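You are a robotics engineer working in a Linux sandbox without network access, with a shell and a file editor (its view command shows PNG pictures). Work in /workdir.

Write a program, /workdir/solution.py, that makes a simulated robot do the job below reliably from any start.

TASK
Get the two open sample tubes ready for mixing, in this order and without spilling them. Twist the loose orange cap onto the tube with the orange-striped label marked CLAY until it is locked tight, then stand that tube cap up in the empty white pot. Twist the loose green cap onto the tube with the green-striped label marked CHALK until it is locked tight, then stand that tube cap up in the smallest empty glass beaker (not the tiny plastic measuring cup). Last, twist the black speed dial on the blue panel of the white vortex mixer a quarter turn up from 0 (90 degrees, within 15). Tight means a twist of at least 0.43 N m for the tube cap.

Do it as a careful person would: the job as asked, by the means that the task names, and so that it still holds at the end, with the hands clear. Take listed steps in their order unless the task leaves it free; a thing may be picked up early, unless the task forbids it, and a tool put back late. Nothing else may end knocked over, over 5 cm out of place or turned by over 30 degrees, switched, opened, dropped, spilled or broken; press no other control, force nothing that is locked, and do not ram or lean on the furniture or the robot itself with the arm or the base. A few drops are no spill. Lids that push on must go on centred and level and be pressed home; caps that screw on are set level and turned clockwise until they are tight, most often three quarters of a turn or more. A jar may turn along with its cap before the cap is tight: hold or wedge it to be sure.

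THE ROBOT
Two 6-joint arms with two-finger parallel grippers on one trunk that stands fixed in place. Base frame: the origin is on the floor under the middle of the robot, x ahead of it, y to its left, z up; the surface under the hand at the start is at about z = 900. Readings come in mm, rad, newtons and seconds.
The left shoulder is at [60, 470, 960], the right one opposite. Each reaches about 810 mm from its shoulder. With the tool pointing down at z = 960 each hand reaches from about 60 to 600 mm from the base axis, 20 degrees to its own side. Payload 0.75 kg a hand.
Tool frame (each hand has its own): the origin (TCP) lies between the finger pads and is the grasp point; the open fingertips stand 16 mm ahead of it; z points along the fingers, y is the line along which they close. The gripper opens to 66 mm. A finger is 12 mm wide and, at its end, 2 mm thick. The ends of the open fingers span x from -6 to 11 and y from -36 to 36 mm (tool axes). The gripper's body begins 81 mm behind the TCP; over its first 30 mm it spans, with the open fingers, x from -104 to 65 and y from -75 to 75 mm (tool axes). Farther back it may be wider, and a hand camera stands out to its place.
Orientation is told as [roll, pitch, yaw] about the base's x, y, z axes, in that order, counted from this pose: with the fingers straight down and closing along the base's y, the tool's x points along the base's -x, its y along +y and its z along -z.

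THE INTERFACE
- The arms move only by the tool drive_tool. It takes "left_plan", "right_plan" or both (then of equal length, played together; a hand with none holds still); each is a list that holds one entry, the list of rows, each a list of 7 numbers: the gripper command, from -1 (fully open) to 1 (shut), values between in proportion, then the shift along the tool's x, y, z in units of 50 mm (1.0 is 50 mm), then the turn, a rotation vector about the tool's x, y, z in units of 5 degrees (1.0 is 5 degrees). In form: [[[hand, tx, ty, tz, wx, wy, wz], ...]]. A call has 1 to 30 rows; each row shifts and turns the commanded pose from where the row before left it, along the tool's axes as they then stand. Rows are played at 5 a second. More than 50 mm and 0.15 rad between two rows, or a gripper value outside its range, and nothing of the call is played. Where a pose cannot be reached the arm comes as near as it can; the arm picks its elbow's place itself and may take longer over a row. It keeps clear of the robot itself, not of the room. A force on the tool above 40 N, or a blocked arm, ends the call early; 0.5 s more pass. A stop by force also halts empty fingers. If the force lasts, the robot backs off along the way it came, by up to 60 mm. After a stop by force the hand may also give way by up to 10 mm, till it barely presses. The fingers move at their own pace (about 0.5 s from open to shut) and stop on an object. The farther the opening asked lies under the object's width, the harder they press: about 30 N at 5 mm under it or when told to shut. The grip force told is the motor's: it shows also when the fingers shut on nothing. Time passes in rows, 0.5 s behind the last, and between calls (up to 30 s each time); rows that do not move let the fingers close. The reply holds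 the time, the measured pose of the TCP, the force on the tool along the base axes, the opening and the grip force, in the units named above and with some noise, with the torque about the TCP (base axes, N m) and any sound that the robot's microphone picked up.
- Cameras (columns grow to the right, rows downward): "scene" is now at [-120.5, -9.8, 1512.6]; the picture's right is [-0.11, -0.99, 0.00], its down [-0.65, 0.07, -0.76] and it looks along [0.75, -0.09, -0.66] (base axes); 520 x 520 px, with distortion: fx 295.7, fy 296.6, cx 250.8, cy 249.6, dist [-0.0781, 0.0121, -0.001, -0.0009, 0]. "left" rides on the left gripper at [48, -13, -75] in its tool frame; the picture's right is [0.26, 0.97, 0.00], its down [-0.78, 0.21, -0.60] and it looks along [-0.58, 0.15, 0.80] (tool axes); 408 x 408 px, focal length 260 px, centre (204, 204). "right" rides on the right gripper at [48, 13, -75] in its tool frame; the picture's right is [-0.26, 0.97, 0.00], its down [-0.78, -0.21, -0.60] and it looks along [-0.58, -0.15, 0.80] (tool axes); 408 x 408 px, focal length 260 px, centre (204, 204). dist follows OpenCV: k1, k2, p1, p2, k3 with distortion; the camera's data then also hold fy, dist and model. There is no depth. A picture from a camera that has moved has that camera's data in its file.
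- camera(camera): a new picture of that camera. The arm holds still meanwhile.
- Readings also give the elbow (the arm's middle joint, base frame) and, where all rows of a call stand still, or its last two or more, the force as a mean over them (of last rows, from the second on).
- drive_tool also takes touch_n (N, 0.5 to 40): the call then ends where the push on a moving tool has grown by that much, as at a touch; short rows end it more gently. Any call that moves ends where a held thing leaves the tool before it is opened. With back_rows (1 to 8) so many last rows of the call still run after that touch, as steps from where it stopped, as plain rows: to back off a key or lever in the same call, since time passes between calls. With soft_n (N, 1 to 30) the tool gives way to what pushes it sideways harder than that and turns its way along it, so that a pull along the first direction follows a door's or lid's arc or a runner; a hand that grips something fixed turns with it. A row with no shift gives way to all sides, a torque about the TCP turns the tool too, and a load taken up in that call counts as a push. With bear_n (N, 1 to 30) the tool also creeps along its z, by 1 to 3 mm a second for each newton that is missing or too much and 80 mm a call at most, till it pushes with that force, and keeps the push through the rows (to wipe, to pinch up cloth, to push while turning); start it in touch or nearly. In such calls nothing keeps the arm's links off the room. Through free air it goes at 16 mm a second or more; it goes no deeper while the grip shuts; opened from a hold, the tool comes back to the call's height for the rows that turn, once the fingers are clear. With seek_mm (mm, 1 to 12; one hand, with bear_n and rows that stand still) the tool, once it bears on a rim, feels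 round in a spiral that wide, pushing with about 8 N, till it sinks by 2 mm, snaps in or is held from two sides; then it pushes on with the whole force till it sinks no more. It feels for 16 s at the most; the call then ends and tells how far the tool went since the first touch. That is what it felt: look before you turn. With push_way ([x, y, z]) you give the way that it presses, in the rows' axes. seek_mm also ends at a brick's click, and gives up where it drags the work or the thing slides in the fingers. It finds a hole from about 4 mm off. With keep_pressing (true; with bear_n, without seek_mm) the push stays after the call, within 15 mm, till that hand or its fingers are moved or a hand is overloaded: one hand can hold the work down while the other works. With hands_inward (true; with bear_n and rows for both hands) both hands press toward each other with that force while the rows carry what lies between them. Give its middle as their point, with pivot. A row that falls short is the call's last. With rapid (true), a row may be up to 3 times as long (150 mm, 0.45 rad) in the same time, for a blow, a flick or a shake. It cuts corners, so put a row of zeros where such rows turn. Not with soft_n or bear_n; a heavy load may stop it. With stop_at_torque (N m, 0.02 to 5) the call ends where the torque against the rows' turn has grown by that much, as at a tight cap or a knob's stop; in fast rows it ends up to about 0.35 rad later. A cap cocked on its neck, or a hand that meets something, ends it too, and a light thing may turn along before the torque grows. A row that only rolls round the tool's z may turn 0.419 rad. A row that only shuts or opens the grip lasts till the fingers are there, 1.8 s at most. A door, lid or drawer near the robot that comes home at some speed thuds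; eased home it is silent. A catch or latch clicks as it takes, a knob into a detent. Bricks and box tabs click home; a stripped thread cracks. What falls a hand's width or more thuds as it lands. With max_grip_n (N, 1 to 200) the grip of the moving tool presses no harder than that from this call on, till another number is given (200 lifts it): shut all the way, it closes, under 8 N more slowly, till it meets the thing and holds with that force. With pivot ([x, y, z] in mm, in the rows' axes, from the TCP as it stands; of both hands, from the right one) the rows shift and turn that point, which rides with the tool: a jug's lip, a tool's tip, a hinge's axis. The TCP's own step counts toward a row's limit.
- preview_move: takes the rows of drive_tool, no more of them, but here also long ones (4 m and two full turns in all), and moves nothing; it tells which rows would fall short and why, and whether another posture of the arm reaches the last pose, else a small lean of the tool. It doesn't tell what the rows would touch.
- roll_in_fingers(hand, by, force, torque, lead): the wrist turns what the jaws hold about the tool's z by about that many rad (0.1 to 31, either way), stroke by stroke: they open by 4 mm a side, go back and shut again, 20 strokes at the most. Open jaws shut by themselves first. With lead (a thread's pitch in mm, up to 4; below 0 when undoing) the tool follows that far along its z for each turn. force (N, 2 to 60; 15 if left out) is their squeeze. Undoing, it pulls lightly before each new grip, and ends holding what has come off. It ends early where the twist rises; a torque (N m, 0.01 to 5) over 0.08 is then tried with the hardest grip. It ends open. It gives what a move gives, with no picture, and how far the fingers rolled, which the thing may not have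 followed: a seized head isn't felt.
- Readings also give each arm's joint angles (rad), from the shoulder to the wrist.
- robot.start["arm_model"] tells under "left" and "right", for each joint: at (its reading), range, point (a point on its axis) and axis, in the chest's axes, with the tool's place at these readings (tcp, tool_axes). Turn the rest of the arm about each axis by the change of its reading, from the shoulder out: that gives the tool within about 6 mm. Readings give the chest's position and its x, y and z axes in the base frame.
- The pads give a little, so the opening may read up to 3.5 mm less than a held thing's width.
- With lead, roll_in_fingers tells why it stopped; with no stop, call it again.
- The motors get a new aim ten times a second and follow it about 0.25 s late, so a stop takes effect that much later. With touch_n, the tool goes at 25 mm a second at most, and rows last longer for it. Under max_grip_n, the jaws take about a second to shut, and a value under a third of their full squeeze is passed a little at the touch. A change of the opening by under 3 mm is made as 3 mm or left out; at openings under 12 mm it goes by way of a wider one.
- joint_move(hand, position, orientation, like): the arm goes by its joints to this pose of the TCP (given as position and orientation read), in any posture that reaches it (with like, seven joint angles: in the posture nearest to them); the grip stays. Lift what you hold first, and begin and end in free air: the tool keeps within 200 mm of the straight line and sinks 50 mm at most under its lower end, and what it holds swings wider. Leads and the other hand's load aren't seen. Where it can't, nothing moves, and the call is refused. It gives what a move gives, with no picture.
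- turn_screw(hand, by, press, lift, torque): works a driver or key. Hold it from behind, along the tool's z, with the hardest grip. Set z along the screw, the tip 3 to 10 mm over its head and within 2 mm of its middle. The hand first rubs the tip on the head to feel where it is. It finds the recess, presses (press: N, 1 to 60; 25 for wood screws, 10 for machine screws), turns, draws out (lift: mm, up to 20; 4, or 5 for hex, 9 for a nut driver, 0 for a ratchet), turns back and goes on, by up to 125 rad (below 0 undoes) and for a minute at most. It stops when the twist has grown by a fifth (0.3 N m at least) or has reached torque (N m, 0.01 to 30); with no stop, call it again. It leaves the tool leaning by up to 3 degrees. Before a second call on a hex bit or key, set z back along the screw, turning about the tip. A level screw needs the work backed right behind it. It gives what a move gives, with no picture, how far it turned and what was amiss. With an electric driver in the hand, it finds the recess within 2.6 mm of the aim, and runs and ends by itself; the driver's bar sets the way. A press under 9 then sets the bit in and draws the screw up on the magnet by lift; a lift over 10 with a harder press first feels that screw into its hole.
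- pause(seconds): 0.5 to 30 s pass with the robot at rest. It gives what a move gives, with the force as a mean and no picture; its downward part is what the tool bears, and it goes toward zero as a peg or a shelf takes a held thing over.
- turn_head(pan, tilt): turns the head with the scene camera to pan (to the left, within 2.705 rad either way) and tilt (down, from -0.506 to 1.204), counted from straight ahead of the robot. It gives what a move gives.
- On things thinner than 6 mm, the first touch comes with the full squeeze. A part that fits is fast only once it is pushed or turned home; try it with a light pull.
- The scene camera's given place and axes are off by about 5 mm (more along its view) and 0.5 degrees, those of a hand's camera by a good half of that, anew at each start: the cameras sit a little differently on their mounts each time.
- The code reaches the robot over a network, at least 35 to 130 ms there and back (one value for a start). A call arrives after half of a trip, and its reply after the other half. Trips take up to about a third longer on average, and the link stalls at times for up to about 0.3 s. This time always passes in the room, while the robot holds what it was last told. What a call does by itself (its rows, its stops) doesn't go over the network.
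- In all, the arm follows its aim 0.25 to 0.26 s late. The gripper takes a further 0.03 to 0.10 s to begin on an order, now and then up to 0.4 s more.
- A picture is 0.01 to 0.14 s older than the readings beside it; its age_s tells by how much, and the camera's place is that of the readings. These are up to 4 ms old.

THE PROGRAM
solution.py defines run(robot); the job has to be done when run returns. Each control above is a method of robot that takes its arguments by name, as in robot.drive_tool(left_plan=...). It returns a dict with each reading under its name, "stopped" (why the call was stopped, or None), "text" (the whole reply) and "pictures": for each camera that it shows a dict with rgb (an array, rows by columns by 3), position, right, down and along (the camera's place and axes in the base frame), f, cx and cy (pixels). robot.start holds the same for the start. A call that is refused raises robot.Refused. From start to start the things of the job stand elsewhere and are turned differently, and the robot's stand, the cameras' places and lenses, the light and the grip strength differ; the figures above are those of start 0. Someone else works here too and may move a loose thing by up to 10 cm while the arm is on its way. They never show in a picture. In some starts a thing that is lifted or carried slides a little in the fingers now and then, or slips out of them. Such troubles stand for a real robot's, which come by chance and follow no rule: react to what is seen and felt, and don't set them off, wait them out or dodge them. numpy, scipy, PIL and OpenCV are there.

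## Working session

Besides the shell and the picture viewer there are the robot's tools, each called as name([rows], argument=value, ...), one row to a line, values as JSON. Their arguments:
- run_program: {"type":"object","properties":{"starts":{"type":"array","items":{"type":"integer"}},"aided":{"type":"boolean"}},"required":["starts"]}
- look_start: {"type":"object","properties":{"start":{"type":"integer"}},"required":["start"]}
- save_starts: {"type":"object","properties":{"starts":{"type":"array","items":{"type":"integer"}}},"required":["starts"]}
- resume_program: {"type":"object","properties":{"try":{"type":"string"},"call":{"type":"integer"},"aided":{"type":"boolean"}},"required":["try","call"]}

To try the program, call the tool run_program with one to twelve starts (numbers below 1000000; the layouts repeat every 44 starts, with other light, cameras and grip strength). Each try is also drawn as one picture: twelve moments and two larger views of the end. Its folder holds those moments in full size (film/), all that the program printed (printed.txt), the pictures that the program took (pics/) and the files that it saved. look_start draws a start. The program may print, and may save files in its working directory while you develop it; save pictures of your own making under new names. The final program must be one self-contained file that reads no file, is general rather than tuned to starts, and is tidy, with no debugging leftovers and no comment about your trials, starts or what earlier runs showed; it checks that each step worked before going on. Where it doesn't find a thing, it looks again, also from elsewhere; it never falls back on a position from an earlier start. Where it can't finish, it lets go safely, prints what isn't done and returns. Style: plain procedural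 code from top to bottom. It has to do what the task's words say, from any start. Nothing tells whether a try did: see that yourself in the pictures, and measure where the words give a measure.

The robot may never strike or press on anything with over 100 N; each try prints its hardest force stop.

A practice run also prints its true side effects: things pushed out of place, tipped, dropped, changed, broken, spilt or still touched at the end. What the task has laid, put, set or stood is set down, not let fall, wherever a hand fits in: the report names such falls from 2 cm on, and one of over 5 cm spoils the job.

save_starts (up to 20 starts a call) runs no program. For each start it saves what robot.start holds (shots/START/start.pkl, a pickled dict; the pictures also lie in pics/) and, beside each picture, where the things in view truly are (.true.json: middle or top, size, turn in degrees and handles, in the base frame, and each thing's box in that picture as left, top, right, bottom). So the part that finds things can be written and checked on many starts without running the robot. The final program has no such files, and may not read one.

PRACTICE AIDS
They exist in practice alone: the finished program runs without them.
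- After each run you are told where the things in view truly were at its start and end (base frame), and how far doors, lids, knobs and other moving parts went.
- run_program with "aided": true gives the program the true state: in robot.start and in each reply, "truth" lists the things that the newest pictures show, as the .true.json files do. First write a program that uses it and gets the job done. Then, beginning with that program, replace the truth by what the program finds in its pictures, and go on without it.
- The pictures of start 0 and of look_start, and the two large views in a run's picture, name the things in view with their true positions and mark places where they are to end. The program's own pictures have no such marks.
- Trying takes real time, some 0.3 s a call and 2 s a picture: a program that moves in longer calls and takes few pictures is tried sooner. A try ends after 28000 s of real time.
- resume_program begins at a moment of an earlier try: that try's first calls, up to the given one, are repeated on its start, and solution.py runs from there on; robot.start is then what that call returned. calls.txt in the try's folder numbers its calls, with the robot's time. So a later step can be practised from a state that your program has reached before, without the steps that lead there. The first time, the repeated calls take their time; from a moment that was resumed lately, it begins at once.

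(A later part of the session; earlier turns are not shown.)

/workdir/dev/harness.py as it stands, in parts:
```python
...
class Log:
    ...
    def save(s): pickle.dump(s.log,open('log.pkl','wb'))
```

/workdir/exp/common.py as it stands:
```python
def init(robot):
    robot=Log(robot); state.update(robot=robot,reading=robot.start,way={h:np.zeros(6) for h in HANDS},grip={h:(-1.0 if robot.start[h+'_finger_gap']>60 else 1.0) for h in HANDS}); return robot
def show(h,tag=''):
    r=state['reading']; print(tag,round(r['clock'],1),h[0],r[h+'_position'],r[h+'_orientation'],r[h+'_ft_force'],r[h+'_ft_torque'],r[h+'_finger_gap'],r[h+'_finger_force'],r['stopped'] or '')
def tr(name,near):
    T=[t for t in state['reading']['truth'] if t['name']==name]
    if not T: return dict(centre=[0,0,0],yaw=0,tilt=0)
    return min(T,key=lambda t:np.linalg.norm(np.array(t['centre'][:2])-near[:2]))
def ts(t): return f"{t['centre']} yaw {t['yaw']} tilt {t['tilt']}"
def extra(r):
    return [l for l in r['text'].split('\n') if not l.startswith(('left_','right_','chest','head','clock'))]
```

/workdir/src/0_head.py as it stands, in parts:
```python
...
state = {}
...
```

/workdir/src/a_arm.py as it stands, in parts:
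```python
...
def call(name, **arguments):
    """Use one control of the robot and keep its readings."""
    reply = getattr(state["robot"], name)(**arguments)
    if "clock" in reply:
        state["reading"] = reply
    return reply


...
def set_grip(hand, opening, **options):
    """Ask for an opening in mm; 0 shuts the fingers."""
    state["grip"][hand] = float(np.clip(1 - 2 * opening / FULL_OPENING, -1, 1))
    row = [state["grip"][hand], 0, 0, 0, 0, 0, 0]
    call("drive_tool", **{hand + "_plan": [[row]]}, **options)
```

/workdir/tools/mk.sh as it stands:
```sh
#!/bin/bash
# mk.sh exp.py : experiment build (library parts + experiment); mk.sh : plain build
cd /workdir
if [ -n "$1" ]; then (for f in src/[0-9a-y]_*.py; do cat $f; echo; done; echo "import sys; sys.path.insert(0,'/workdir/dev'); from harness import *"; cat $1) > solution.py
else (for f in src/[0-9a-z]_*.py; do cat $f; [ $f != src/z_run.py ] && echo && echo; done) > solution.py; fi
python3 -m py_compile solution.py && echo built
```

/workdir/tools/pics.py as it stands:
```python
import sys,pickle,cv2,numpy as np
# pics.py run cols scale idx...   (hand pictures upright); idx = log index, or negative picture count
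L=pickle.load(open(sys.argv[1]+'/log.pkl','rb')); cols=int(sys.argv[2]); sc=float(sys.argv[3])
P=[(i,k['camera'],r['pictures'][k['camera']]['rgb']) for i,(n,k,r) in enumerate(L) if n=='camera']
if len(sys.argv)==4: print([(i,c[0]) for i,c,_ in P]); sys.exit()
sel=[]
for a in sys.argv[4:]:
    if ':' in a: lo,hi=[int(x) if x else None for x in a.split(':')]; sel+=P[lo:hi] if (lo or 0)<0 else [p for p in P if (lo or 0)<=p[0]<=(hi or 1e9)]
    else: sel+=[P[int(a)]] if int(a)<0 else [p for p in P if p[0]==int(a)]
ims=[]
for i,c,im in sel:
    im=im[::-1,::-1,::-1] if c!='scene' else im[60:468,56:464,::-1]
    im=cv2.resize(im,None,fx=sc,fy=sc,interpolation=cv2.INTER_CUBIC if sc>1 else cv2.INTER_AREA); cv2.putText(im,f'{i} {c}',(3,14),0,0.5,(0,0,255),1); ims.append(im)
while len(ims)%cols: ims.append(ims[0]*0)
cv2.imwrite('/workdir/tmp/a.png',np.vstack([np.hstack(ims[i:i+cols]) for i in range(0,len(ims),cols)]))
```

View /workdir/tmp/a.png

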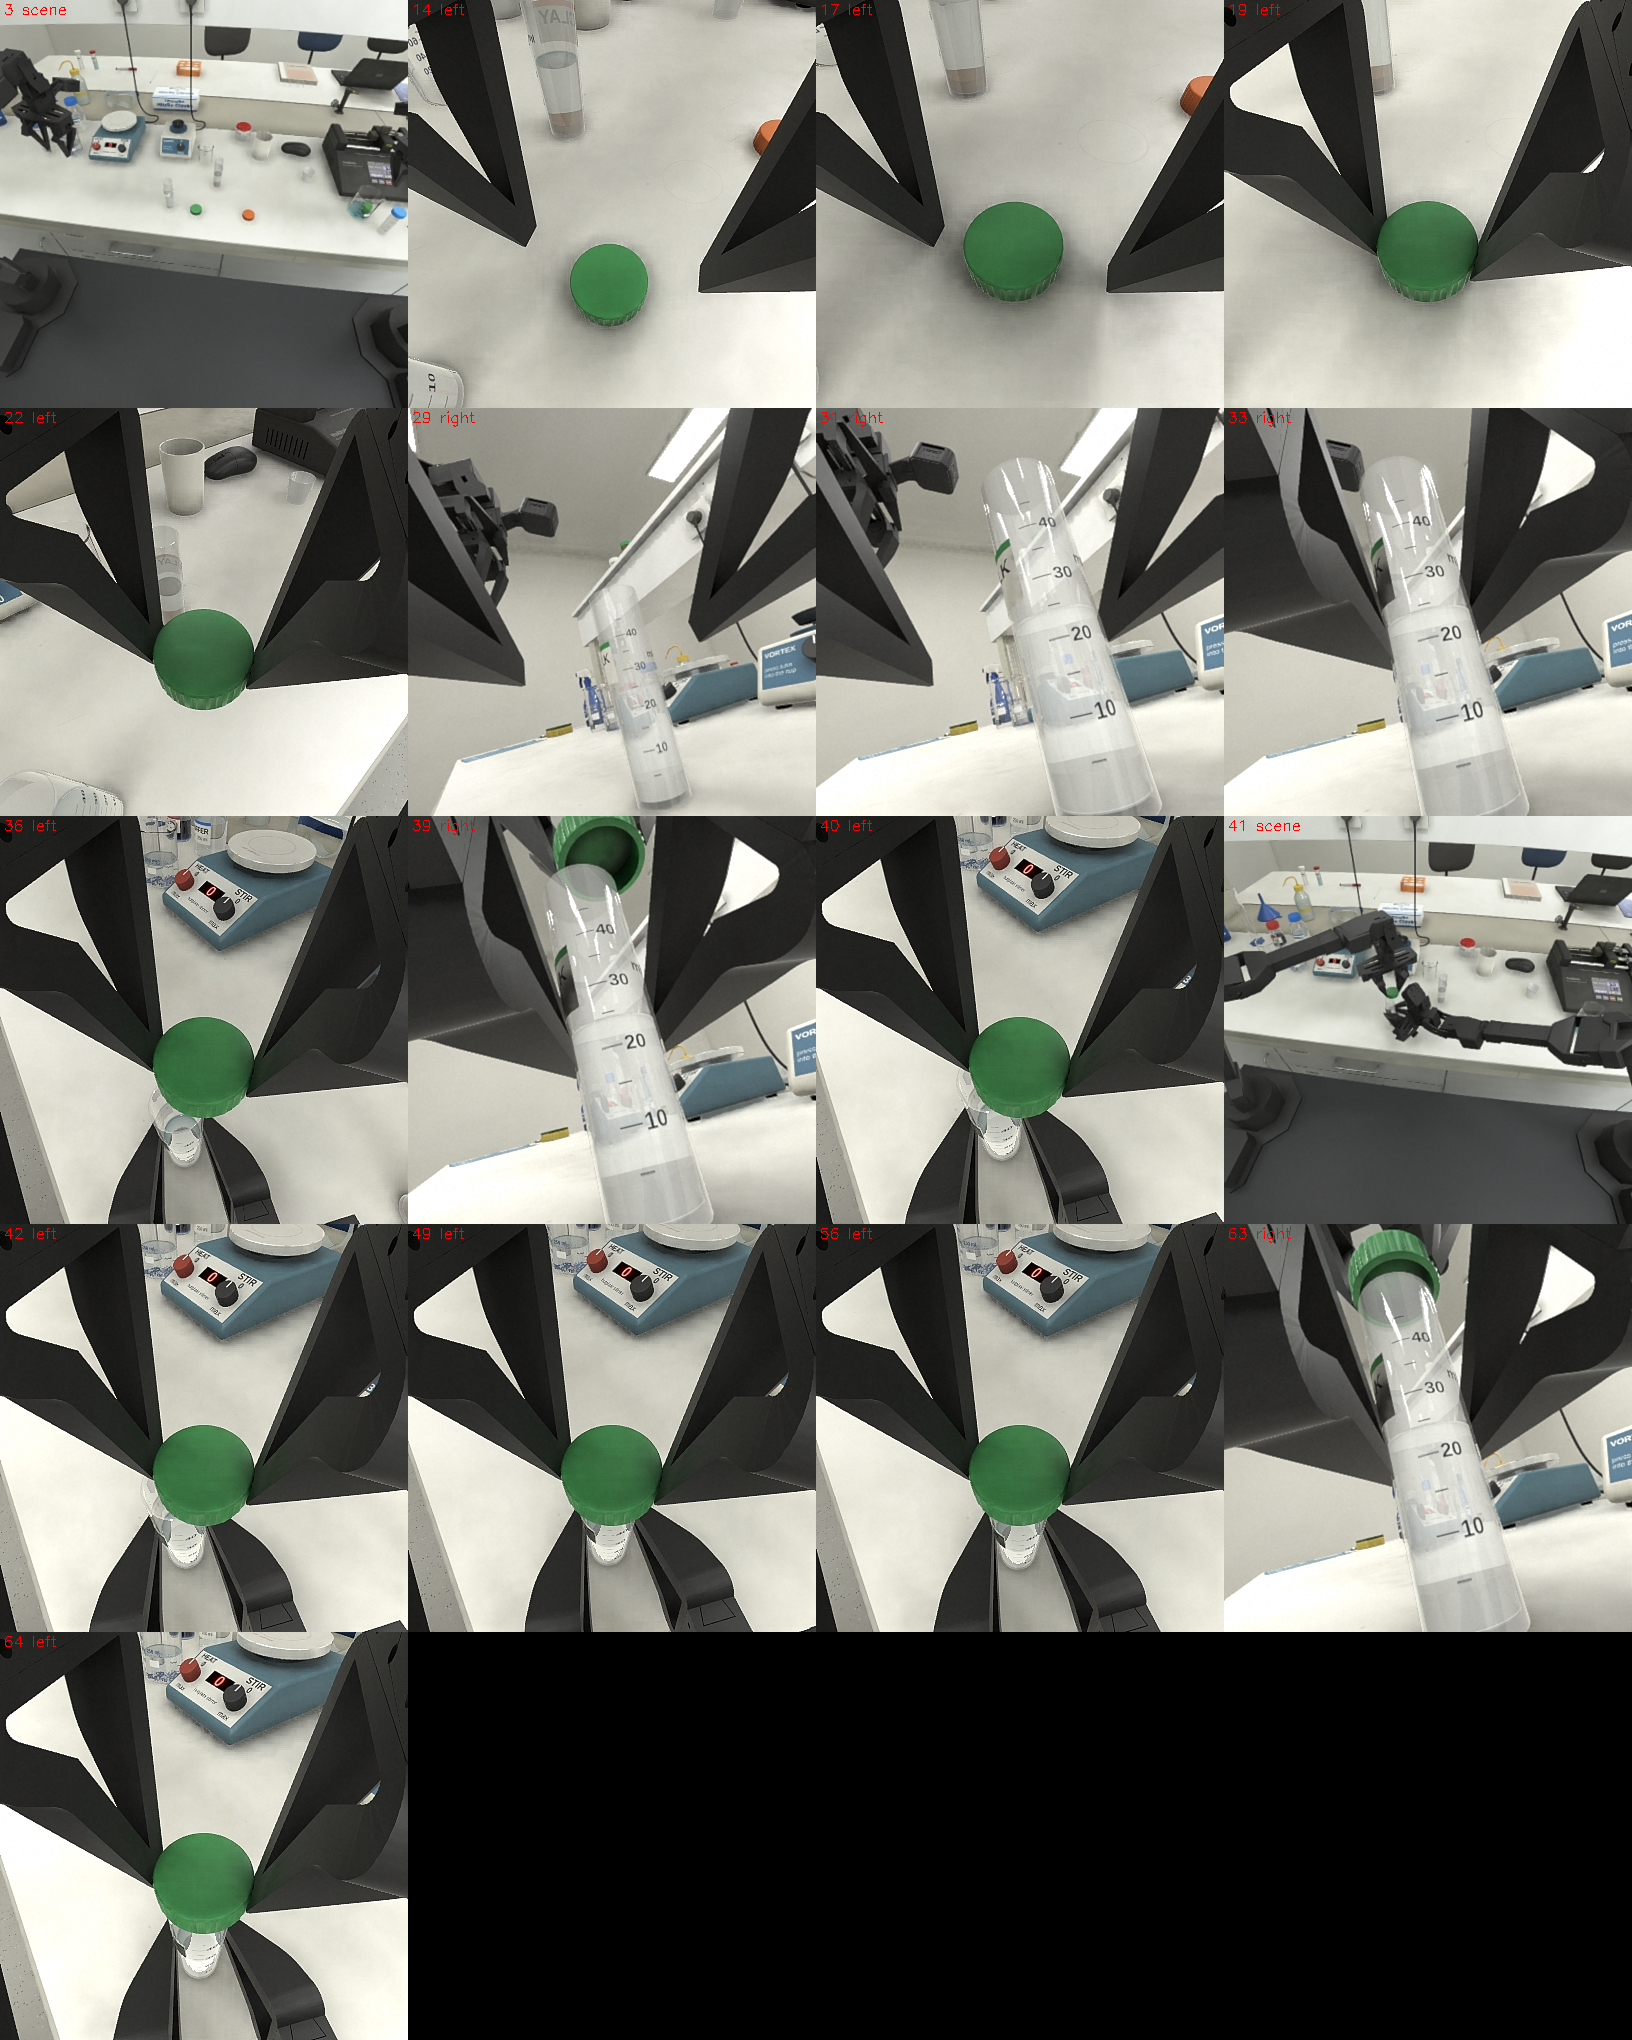

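```bash
cd /workdir; tail -2 runs/012*/calls.txt | cut -c1-100; cat exp/common.py - > exp/e2.py <<'E'
def run(robot):
    robot=init(robot); state['grip']={'left':1.0,'right':1.0}
    try:
        C,H='left','right'; tube=np.array([351,158,955.])
        def st(tag):
            r=state['reading']; c,t=tr('tube cap',tube),tr('sample tube',tube); print(tag,round(r['clock'],1),'C',r[C+'_position'],r[C+'_ft_force'],r[C+'_ft_torque'][2],r[C+'_finger_gap'],'q7',r[C+'_joint angles'][6],'H',r[H+'_ft_force'],r[H+'_ft_torque'][2],'|',ts(c),ts(t),[e for e in extra(r) if 'joints allow' not in e])
        call('camera',camera=C); call('pause',seconds=.5); st('start')
        call('drive_tool',left_plan=[[[1,0,0,0,0,0,0]]*10],bear_n=6); st('bear')
        call('drive_tool',left_plan=[[[1,0,0,0,0,0,0]]*5],bear_n=8,seek_mm=4); st('seek')
        call('camera',camera=H)
        for k in range(14):
            r=call('drive_tool',left_plan=[[[1,0,0,0,0,0,1.5]]*3],bear_n=6,stop_at_torque=0.6); st('tw%d'%k)
            if r['stopped']: break
        call('camera',camera=H);call('camera',camera=C)
    finally: robot.save()
E
tools/mk.sh exp/e2.py
```

```text
64 55.4 s camera
65 56.5 s pause
built
```

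resume_program(try="012_start12", call=65, aided=true)

```text
start 12: the program ran to its end; ended at 93 s after 21 calls; force stops 0; side effects: tube chalk is still touched; tube chalk/cap is still touched; picture: runs/013_start12/film.png
truly, at the start (base frame, mm): sample tube middle [469.0, 14.0, 955.0], turned 34.0 degrees; rod pot middle [647.0, -137.0, 945.0], turned -130.0 degrees; sample tube middle [359.0, 153.0, 955.0], turned -128.0 degrees; small beaker middle [585.0, 65.0, 936.0], turned 116.0 degrees; vortex speed dial middle [593.0, 158.0, 953.0], turned to 0.0 degrees (shut 0.0, open 180.0); tube cap middle [341.0, -490.0, 993.0], turned -110.0 degrees; sample tube middle [341.0, -490.0, 948.0], turned -110.0 degrees; glass beaker middle [408.0, -437.0, 945.0], turned -115.0 degrees; rubber stopper middle [403.0, -453.0, 922.0], turned -90.0 degrees; steel nut middle [369.0, -590.0, 902.0], turned -75.0 degrees; tube cap middle [350.0, 70.0, 906.0], turned -90.0 degrees; rate key middle [514.0, -507.0, 945.0], slid to -0.0 (shut 0.0, open 2.0); volume key middle [514.0, -531.0, 945.0], slid to -0.0 (shut 0.0, open 2.0); stop key middle [514.0, -555.0, 945.0], slid to -0.0 (shut 0.0, open 2.0); run key middle [514.0, -579.0, 945.0], slid to -0.0 (shut 0.0, open 2.0); syringe tip cap middle [390.0, -672.0, 908.0], turned -90.0 degrees
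truly, at the end (base frame, mm): sample tube middle [469.0, 14.0, 955.0], turned 34.0 degrees; rod pot middle [647.0, -137.0, 945.0], turned -130.0 degrees; sample tube middle [349.0, 158.0, 955.0], turned -126.0 degrees; small beaker middle [585.0, 65.0, 936.0], turned 116.0 degrees; vortex speed dial middle [593.0, 158.0, 953.0], turned to 0.0 degrees (shut 0.0, open 180.0); tube cap middle [347.0, 158.0, 1010.0], turned 102.0 degrees; stir dial middle [559.0, 370.0, 951.0], turned to 0.0 degrees (shut 0.0, open 180.0); vortex mixer middle [658.0, 180.0, 941.0], turned -90.0 degrees; vortex cup middle [673.0, 180.0, 994.0], slid to -0.0 (shut 0.0, open 4.0); syringe drawer middle [477.0, 295.0, 669.0], slid to 0.0 (shut 0.0, open 340.0); heat dial middle [559.0, 470.0, 951.0], turned to 0.0 degrees (shut 0.0, open 180.0); hotplate stirrer middle [653.0, 420.0, 945.0], turned -90.0 degrees
truly, parts that move: vortex speed dial turns from 0 (shut) to 180 (open) degrees: 0 at the start, 0 to 0 on the way, 0 at the end; rate key slides from 0 (shut) to 2 (open) mm: -0 at the start, -0 to -0 on the way, -0 at the end; volume key slides from 0 (shut) to 2 (open) mm: -0 at the start, -0 to -0 on the way, -0 at the end; stop key slides from 0 (shut) to 2 (open) mm: -0 at the start, -0 to -0 on the way, -0 at the end; run key slides from 0 (shut) to 2 (open) mm: -0 at the start, -0 to -0 on the way, -0 at the end; stir dial turns from 0 (shut) to 180 (open) degrees: 0 at the start, 0 to 0 on the way, 0 at the end; heat dial turns from 0 (shut) to 180 (open) degrees: 0 at the start, 0 to 0 on the way, 0 at the end; vortex cup slides from 0 (shut) to 4 (open) mm: -0 at the start, -0 to -0 on the way, -0 at the end
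2.0 tilt 4 [353.0, 156.0, 955.0] yaw -126.0 tilt 1 []
tw3 81.6 C [344.7, 163.2, 1026.7] [2.4, 1.4, 9.5] 0.13 34.5 q7 -0.031 H [-0.7, -2.9, 2.1] -0.09 | [345.0, 162.0, 1015.0] yaw -85.0 tilt 3 [353.0, 156.0, 955.0] yaw -126.0 tilt 1 []
tw4 82.8 C [345.3, 162.6, 1026.7] [6.6, -4.3, 13.7] 0.12 34.5 q7 -0.424 H [-1.2, -1.5, 3.4] -0.06 | [346.0, 162.0, 1015.0] yaw -107.0 tilt 4 [353.0, 156.0, 955.0] yaw -126.0 tilt 1 []
tw5 83.9 C [346.2, 162.5, 1027.0] [4.1, -2.0, 11.7] 0.13 34.5 q7 -0.822 H [-0.4, -2.1, 1.5] -0.09 | [347.0, 162.0, 1016.0] yaw -130.0 tilt 4 [352.0, 156.0, 955.0] yaw -126.0 tilt 2 []
tw6 85.1 C [346.1, 162.0, 1027.2] [3.3, 0.8, 8.5] 0.11 34.5 q7 -1.211 H [-0.5, -2.7, 1.9] -0.13 | [348.0, 161.0, 1016.0] yaw -152.0 tilt 4 [352.0, 157.0, 955.0] yaw -126.0 tilt 3 []
tw7 86.2 C [345.8, 160.6, 1026.8] [8.3, -7.7, 12.3] 0.15 34.5 q7 -1.606 H [-0.9, -0.8, 1.5] -0.11 | [349.0, 159.0, 1016.0] yaw -175.0 tilt 4 [351.0, 157.0, 955.0] yaw -126.0 tilt 3 []
tw8 87.4 C [344.0, 160.3, 1023.9] [2.2, -0.5, 4.0] 0.07 34.5 q7 -2.005 H [-1.4, -1.9, 2.4] 0.0 | [347.0, 158.0, 1013.0] yaw 162.0 tilt 4 [350.0, 158.0, 955.0] yaw -126.0 tilt 2 []
tw9 88.6 C [343.3, 161.6, 1021.0] [2.8, 0.1, 12.0] 0.05 34.5 q7 -2.393 H [-1.5, -1.5, 1.4] -0.04 | [346.0, 159.0, 1010.0] yaw 140.0 tilt 3 [349.0, 158.0, 955.0] yaw -125.0 tilt 3 []
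tw10 89.7 C [344.2, 162.0, 1020.6] [4.6, -3.1, 15.1] 0.05 34.5 q7 -2.784 H [-1.6, -1.9, 2.8] 0.02 | [347.0, 158.0, 1010.0] yaw 118.0 tilt 3 [349.0, 158.0, 955.0] yaw -125.0 tilt 2 []
tw11 90.9 C [344.4, 162.0, 1020.4] [3.6, 1.1, 12.0] 0.09 34.5 q7 -3.049 H [-0.7, -2.6, 1.8] -0.06 | [347.0, 158.0, 1010.0] yaw 102.0 tilt 3 [349.0, 158.0, 955.0] yaw -126.0 tilt 2 ['left hand out of reach, approached as far as the arm can: row 3 (row 3: joint 6 at its end (1 is at the shoulder); short by 0.0 mm and 0.122 rad)']
tw12 91.6 C [344.3, 161.9, 1020.4] [3.1, 0.6, 12.1] 0.14 34.5 q7 -3.051 H [-2.0, -2.9, 2.1] 0.0 | [347.0, 158.0, 1010.0] yaw 102.0 tilt 3 [349.0, 158.0, 955.0] yaw -126.0 tilt 2 ['left hand out of reach, approached as far as the arm can: row 1 (row 1: joint 6 at its end (1 is at the shoulder); short by 0.0 mm and 0.14 rad)']
tw13 92.4 C [344.3, 161.9, 1020.4] [3.4, 2.5, 11.9] 0.13 34.5 q7 -3.051 H [-1.5, -2.4, 1.8] -0.04 | [347.0, 158.0, 1010.0] yaw 102.0 tilt 3 [349.0, 158.0, 955.0] yaw -126.0 tilt 2 ['left hand out of reach, approached as far as the arm can: row 1 (row 1: joint 6 at its end (1 is at the shoulder); short by 0.0 mm and 0.14 rad)']
```

```bash
cd /workdir; head -6 runs/013*/printed.txt | cut -c1-600; python3 tools/pics.py runs/013_start12 3 1.2 -3:
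```

```text
start 57.6 C [352.9, 161.2, 1033.9] [4.1, -5.4, -2.6] 0.04 34.5 q7 1.496 H [-3.5, -4.5, 1.6] 0.0 | [352.0, 158.0, 1022.0] yaw 4.0 tilt 2 [351.0, 158.0, 955.0] yaw -126.0 tilt 1 []
bear 60.2 C [353.5, 161.0, 1028.4] [9.3, -9.7, 12.5] 0.02 34.5 q7 1.496 H [-2.2, -3.8, 2.4] -0.03 | [353.0, 157.0, 1017.0] yaw 4.0 tilt 3 [351.0, 158.0, 955.0] yaw -126.0 tilt 1 []
seek 76.9 C [347.5, 162.2, 1027.9] [7.6, -3.7, 9.6] -0.04 34.5 q7 1.522 H [0.2, -1.2, 2.2] 0.1 | [347.0, 158.0, 1017.0] yaw 4.0 tilt 5 [350.0, 158.0, 956.0] yaw -125.0 tilt 5 ['the left tool went since the first touch: [-6.0, 1.0, -0.1]']
tw0 78.2 C [345.6, 162.4, 1027.3] [9.7, -8.3, 16.2] 0.06 34.5 q7 1.14 H [0.4, -0.5, 1.3] 0.01 | [345.0, 159.0, 1016.0] yaw -18.0 tilt 4 [352.0, 157.0, 955.0] yaw -126.0 tilt 3 []
tw1 79.3 C [344.6, 162.9, 1027.0] [3.8, -0.3, 10.2] 0.08 34.5 q7 0.752 H [-0.4, -0.6, 2.0] 0.01 | [344.0, 161.0, 1016.0] yaw -40.0 tilt 4 [353.0, 156.0, 955.0] yaw -126.0 tilt 2 []
tw2 80.5 C [344.6, 163.2, 1026.7] [3.7, -0.7, 11.2] 0.13 34.5 q7 0.36 H [-0.8, -2.0, 2.1] -0.05 | [344.0, 162.0, 1015.0] yaw -62.0 tilt 4 [353.0, 156.0, 955.0] yaw -126.0 tilt 1 []
```

View /workdir/tmp/a.png

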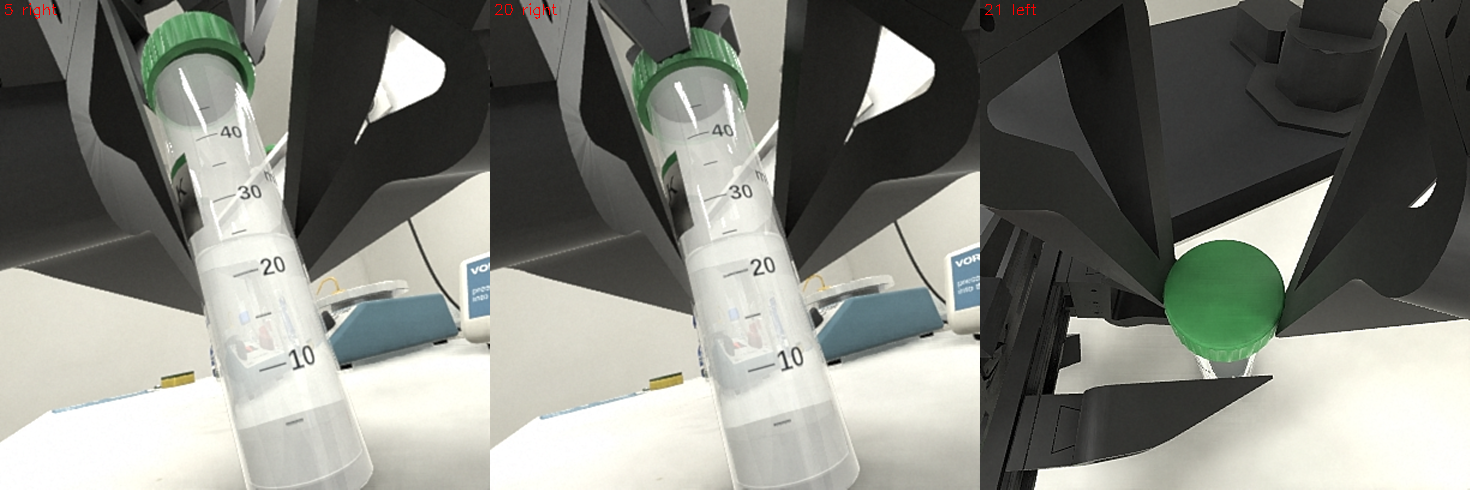

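```bash
cd /workdir; sed -n '1,2p;$p' runs/013*/calls.txt | cut -c1-100; cat >> exp/common.py <<'E'
def st(tag,C='left',H='right',tube=np.array([351,158,955.])):
    r=state['reading']; c,t=tr('tube cap',tube),tr('sample tube',tube); print(tag,round(r['clock'],1),r[C+'_position'],'F',r[C+'_ft_force'][2],'T',r[C+'_ft_torque'][2],r[H+'_ft_torque'][2],'gap',r[C+'_finger_gap'],'q7',r[C+'_joint angles'][6],'|',[int(v) for v in c['centre']],c['yaw'],c['tilt'],[int(v) for v in t['centre']],t['yaw'],t['tilt'],*[e[:250] for e in extra(r) if 'joints allow' not in e])
E
cat exp/common.py - > exp/e2.py <<'E'
def run(robot):
    robot=init(robot); state['grip']={'left':1.0,'right':1.0}
    try:
        C,H='left','right'
        call('camera',camera=C); call('pause',seconds=.5); st('start')
        set_grip(C,48); st('open')
        call('drive_tool',left_plan=[[[state['grip'][C],0,0,0,0,0,-4.5]]*11]); st('back')
        set_grip(C,0); st('shut')
        for k in range(16):
            r=call('drive_tool',left_plan=[[[1,0,0,0,0,0,1.0]]*3],bear_n=4,stop_at_torque=0.7); st('tw%d'%k)
            if r['stopped']: break
        call('pause',seconds=1); st('pause')
        call('camera',camera=H);call('camera',camera=C)
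        r=call('roll_in_fingers',hand=C,by=3,force=30,torque=0.55,lead=3); st('roll')
    finally: robot.save()
E
tools/mk.sh exp/e2.py
```

```text
1 1.7 s joint_move
2 2.7 s joint_move
86 92.5 s camera
built
```

resume_program(try="013_start12", call=80, aided=true)

```text
start 12: the program ran to its end; ended at 160 s after 25 calls; force stops 0; side effects: tube chalk is still touched; picture: runs/014_start12/film.png
truly, at the start (base frame, mm): sample tube middle [469.0, 14.0, 955.0], turned 34.0 degrees; rod pot middle [647.0, -137.0, 945.0], turned -130.0 degrees; sample tube middle [359.0, 153.0, 955.0], turned -128.0 degrees; small beaker middle [585.0, 65.0, 936.0], turned 116.0 degrees; vortex speed dial middle [593.0, 158.0, 953.0], turned to 0.0 degrees (shut 0.0, open 180.0); tube cap middle [341.0, -490.0, 993.0], turned -110.0 degrees; sample tube middle [341.0, -490.0, 948.0], turned -110.0 degrees; glass beaker middle [408.0, -437.0, 945.0], turned -115.0 degrees; rubber stopper middle [403.0, -453.0, 922.0], turned -90.0 degrees; steel nut middle [369.0, -590.0, 902.0], turned -75.0 degrees; tube cap middle [350.0, 70.0, 906.0], turned -90.0 degrees; rate key middle [514.0, -507.0, 945.0], slid to -0.0 (shut 0.0, open 2.0); volume key middle [514.0, -531.0, 945.0], slid to -0.0 (shut 0.0, open 2.0); stop key middle [514.0, -555.0, 945.0], slid to -0.0 (shut 0.0, open 2.0); run key middle [514.0, -579.0, 945.0], slid to -0.0 (shut 0.0, open 2.0); syringe tip cap middle [390.0, -672.0, 908.0], turned -90.0 degrees
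truly, at the end (base frame, mm): sample tube middle [469.0, 14.0, 955.0], turned 34.0 degrees; rod pot middle [647.0, -137.0, 945.0], turned -130.0 degrees; sample tube middle [351.0, 157.0, 955.0], turned -120.0 degrees; small beaker middle [585.0, 65.0, 936.0], turned 116.0 degrees; vortex speed dial middle [593.0, 158.0, 953.0], turned to 0.0 degrees (shut 0.0, open 180.0); tube cap middle [349.0, 157.0, 1008.0], turned -23.0 degrees; stir dial middle [559.0, 370.0, 951.0], turned to 0.0 degrees (shut 0.0, open 180.0); vortex mixer middle [658.0, 180.0, 941.0], turned -90.0 degrees; vortex cup middle [673.0, 180.0, 994.0], slid to -0.0 (shut 0.0, open 4.0); syringe drawer middle [477.0, 295.0, 669.0], slid to 0.0 (shut 0.0, open 340.0); heat dial middle [559.0, 470.0, 951.0], turned to 0.0 degrees (shut 0.0, open 180.0); hotplate stirrer middle [653.0, 420.0, 945.0], turned -90.0 degrees
truly, parts that move: vortex speed dial turns from 0 (shut) to 180 (open) degrees: 0 at the start, 0 to 0 on the way, 0 at the end; rate key slides from 0 (shut) to 2 (open) mm: -0 at the start, -0 to -0 on the way, -0 at the end; volume key slides from 0 (shut) to 2 (open) mm: -0 at the start, -0 to -0 on the way, -0 at the end; stop key slides from 0 (shut) to 2 (open) mm: -0 at the start, -0 to -0 on the way, -0 at the end; run key slides from 0 (shut) to 2 (open) mm: -0 at the start, -0 to -0 on the way, -0 at the end; stir dial turns from 0 (shut) to 180 (open) degrees: 0 at the start, 0 to 0 on the way, 0 at the end; vortex cup slides from 0 (shut) to 4 (open) mm: -0 at the start, -0 to -0 on the way, -0 at the end; syringe drawer slides from 0 (shut) to 340 (open) mm: 0 at the start, 0 to 0 on the way, 0 at the end
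] -167.0 5 [356, 155, 956] -125.0 5
shut 95.9 [342.7, 159.3, 1017.9] F 6.0 T -0.03 0.04 gap 32.1 q7 1.911 | [348, 164, 1010] -136.0 6 [349, 159, 956] -124.0 6
tw0 97.1 [342.8, 158.9, 1017.7] F 12.3 T 0.06 0.03 gap 32.1 q7 1.66 | [349, 163, 1011] -151.0 5 [350, 158, 956] -124.0 5
tw1 98.3 [342.8, 160.0, 1017.1] F 9.8 T 0.04 0.01 gap 32.1 q7 1.4 | [350, 162, 1010] -166.0 4 [351, 158, 956] -124.0 4
tw2 99.5 [343.3, 160.4, 1016.7] F 12.8 T 0.11 0.03 gap 32.1 q7 1.14 | [352, 160, 1010] 180.0 4 [351, 157, 955] -124.0 3
tw3 100.6 [343.5, 161.2, 1016.4] F 5.7 T 0.12 -0.01 gap 32.1 q7 0.876 | [353, 159, 1010] 165.0 3 [352, 157, 955] -125.0 3
tw4 101.8 [344.9, 162.1, 1016.2] F 12.4 T 0.32 -0.14 gap 32.1 q7 0.651 | [354, 158, 1010] 152.0 2 [353, 156, 955] -124.0 2
tw5 103.0 [345.1, 163.1, 1015.8] F 8.9 T 0.43 -0.41 gap 32.1 q7 0.38 | [354, 157, 1009] 137.0 1 [354, 156, 955] -124.0 1
tw6 104.1 [346.1, 164.1, 1015.6] F 6.0 T 0.61 -0.36 gap 32.1 q7 0.124 | [353, 156, 1009] 122.0 0 [354, 155, 955] -122.0 1
tw7 105.3 [347.0, 164.3, 1015.2] F 12.6 T 0.14 0.0 gap 32.1 q7 -0.169 | [352, 155, 1009] 105.0 2 [353, 155, 955] -122.0 1
tw8 106.4 [347.6, 164.9, 1015.3] F 10.8 T 0.1 -0.05 gap 32.1 q7 -0.431 | [351, 154, 1009] 90.0 2 [353, 155, 955] -122.0 2
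tw9 107.6 [348.1, 165.2, 1015.3] F 13.6 T 0.11 -0.08 gap 32.1 q7 -0.691 | [349, 154, 1009] 76.0 3 [352, 155, 955] -122.0 3
tw10 108.7 [348.3, 165.3, 1015.4] F 6.2 T 0.14 -0.07 gap 32.1 q7 -0.956 | [347, 154, 1009] 61.0 4 [351, 156, 956] -121.0 4
tw11 109.9 [349.7, 164.6, 1015.2] F 18.5 T 0.14 -0.05 gap 32.1 q7 -1.215 | [346, 155, 1008] 46.0 5 [350, 156, 956] -121.0 4
tw12 111.0 [348.8, 164.5, 1015.6] F 7.5 T 0.1 -0.05 gap 32.1 q7 -1.477 | [344, 156, 1008] 31.0 5 [349, 157, 956] -121.0 5
tw13 112.2 [349.3, 163.2, 1015.2] F 19.3 T 0.12 -0.07 gap 31.8 q7 -1.742 | [343, 156, 1008] 16.0 6 [348, 157, 956] -121.0 5
tw14 113.4 [348.3, 162.7, 1015.0] F 6.8 T 0.11 -0.1 gap 31.8 q7 -2.0 | [341, 158, 1008] 1.0 6 [346, 158, 956] -121.0 6
tw15 114.6 [346.9, 161.5, 1015.2] F 6.1 T 0.12 -0.11 gap 31.8 q7 -2.264 | [339, 159, 1008] -14.0 7 [345, 159, 956] -120.0 6
pause 116.1 [346.9, 161.5, 1015.1] F 5.6 T 0.16 -0.02 gap 31.8 q7 -2.267 | [339, 159, 1008] -15.0 6 [345, 159, 956] -120.0 6
roll 159.9 [346.1, 163.2, 1037.1] F -7.2 T 0.01 -0.03 gap 66.0 q7 -3.058 | [349, 157, 1008] -23.0 2 [351, 157, 955] -120.0 2 stopped: the force on the tool changed by as much as was asked; the commanded pose is now the measured one fingers rolled: 0.087 strokes: 2
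```

```bash
cd /workdir; head -12 runs/014*/printed.txt | cut -c1-300
```

```text
start 89.7 [343.3, 161.6, 1021.0] F 11.9 T 0.1 0.03 gap 34.5 q7 -2.395 | [346, 159, 1010] 140.0 3 [349, 158, 955] -125.0 3
open 91.5 [343.4, 161.6, 1021.2] F -3.1 T 0.01 0.07 gap 47.4 q7 -2.395 | [347, 159, 1010] 140.0 2 [349, 158, 955] -125.0 2
back 94.3 [336.1, 154.3, 1017.9] F -1.1 T -0.11 -0.09 gap 48.3 q7 1.892 | [355, 160, 1011] -167.0 5 [356, 155, 956] -125.0 5
shut 95.9 [342.7, 159.3, 1017.9] F 6.0 T -0.03 0.04 gap 32.1 q7 1.911 | [348, 164, 1010] -136.0 6 [349, 159, 956] -124.0 6
tw0 97.1 [342.8, 158.9, 1017.7] F 12.3 T 0.06 0.03 gap 32.1 q7 1.66 | [349, 163, 1011] -151.0 5 [350, 158, 956] -124.0 5
tw1 98.3 [342.8, 160.0, 1017.1] F 9.8 T 0.04 0.01 gap 32.1 q7 1.4 | [350, 162, 1010] -166.0 4 [351, 158, 956] -124.0 4
tw2 99.5 [343.3, 160.4, 1016.7] F 12.8 T 0.11 0.03 gap 32.1 q7 1.14 | [352, 160, 1010] 180.0 4 [351, 157, 955] -124.0 3
tw3 100.6 [343.5, 161.2, 1016.4] F 5.7 T 0.12 -0.01 gap 32.1 q7 0.876 | [353, 159, 1010] 165.0 3 [352, 157, 955] -125.0 3
tw4 101.8 [344.9, 162.1, 1016.2] F 12.4 T 0.32 -0.14 gap 32.1 q7 0.651 | [354, 158, 1010] 152.0 2 [353, 156, 955] -124.0 2
tw5 103.0 [345.1, 163.1, 1015.8] F 8.9 T 0.43 -0.41 gap 32.1 q7 0.38 | [354, 157, 1009] 137.0 1 [354, 156, 955] -124.0 1
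tw6 104.1 [346.1, 164.1, 1015.6] F 6.0 T 0.61 -0.36 gap 32.1 q7 0.124 | [353, 156, 1009] 122.0 0 [354, 155, 955] -122.0 1
tw7 105.3 [347.0, 164.3, 1015.2] F 12.6 T 0.14 0.0 gap 32.1 q7 -0.169 | [352, 155, 1009] 105.0 2 [353, 155, 955] -122.0 1
```

```bash
cd /workdir; ls; ls src dev tools exp runs
```

```text
__pycache__
dev
exp
pics
runs
shots
solution.py
src
start0
tmp
tools
dev:
__pycache__
capfit.py
harness.py
kin.py
manh.py
mock.py

exp:
common.py
e1.py
e2.py

runs:
002_start1
005_start0
006_start0
007_start0
008_start1
008_start2
008_start3
009_start1
009_start2
010_start12
011_start12
012_start12
013_start12
014_start12

src:
0_head.py
a_arm.py

tools:
camerr.py
mk.sh
mont.py
pics.py
sagfit.py
summ.py
t1.py
t2.py
t3.py
taufit.py
```

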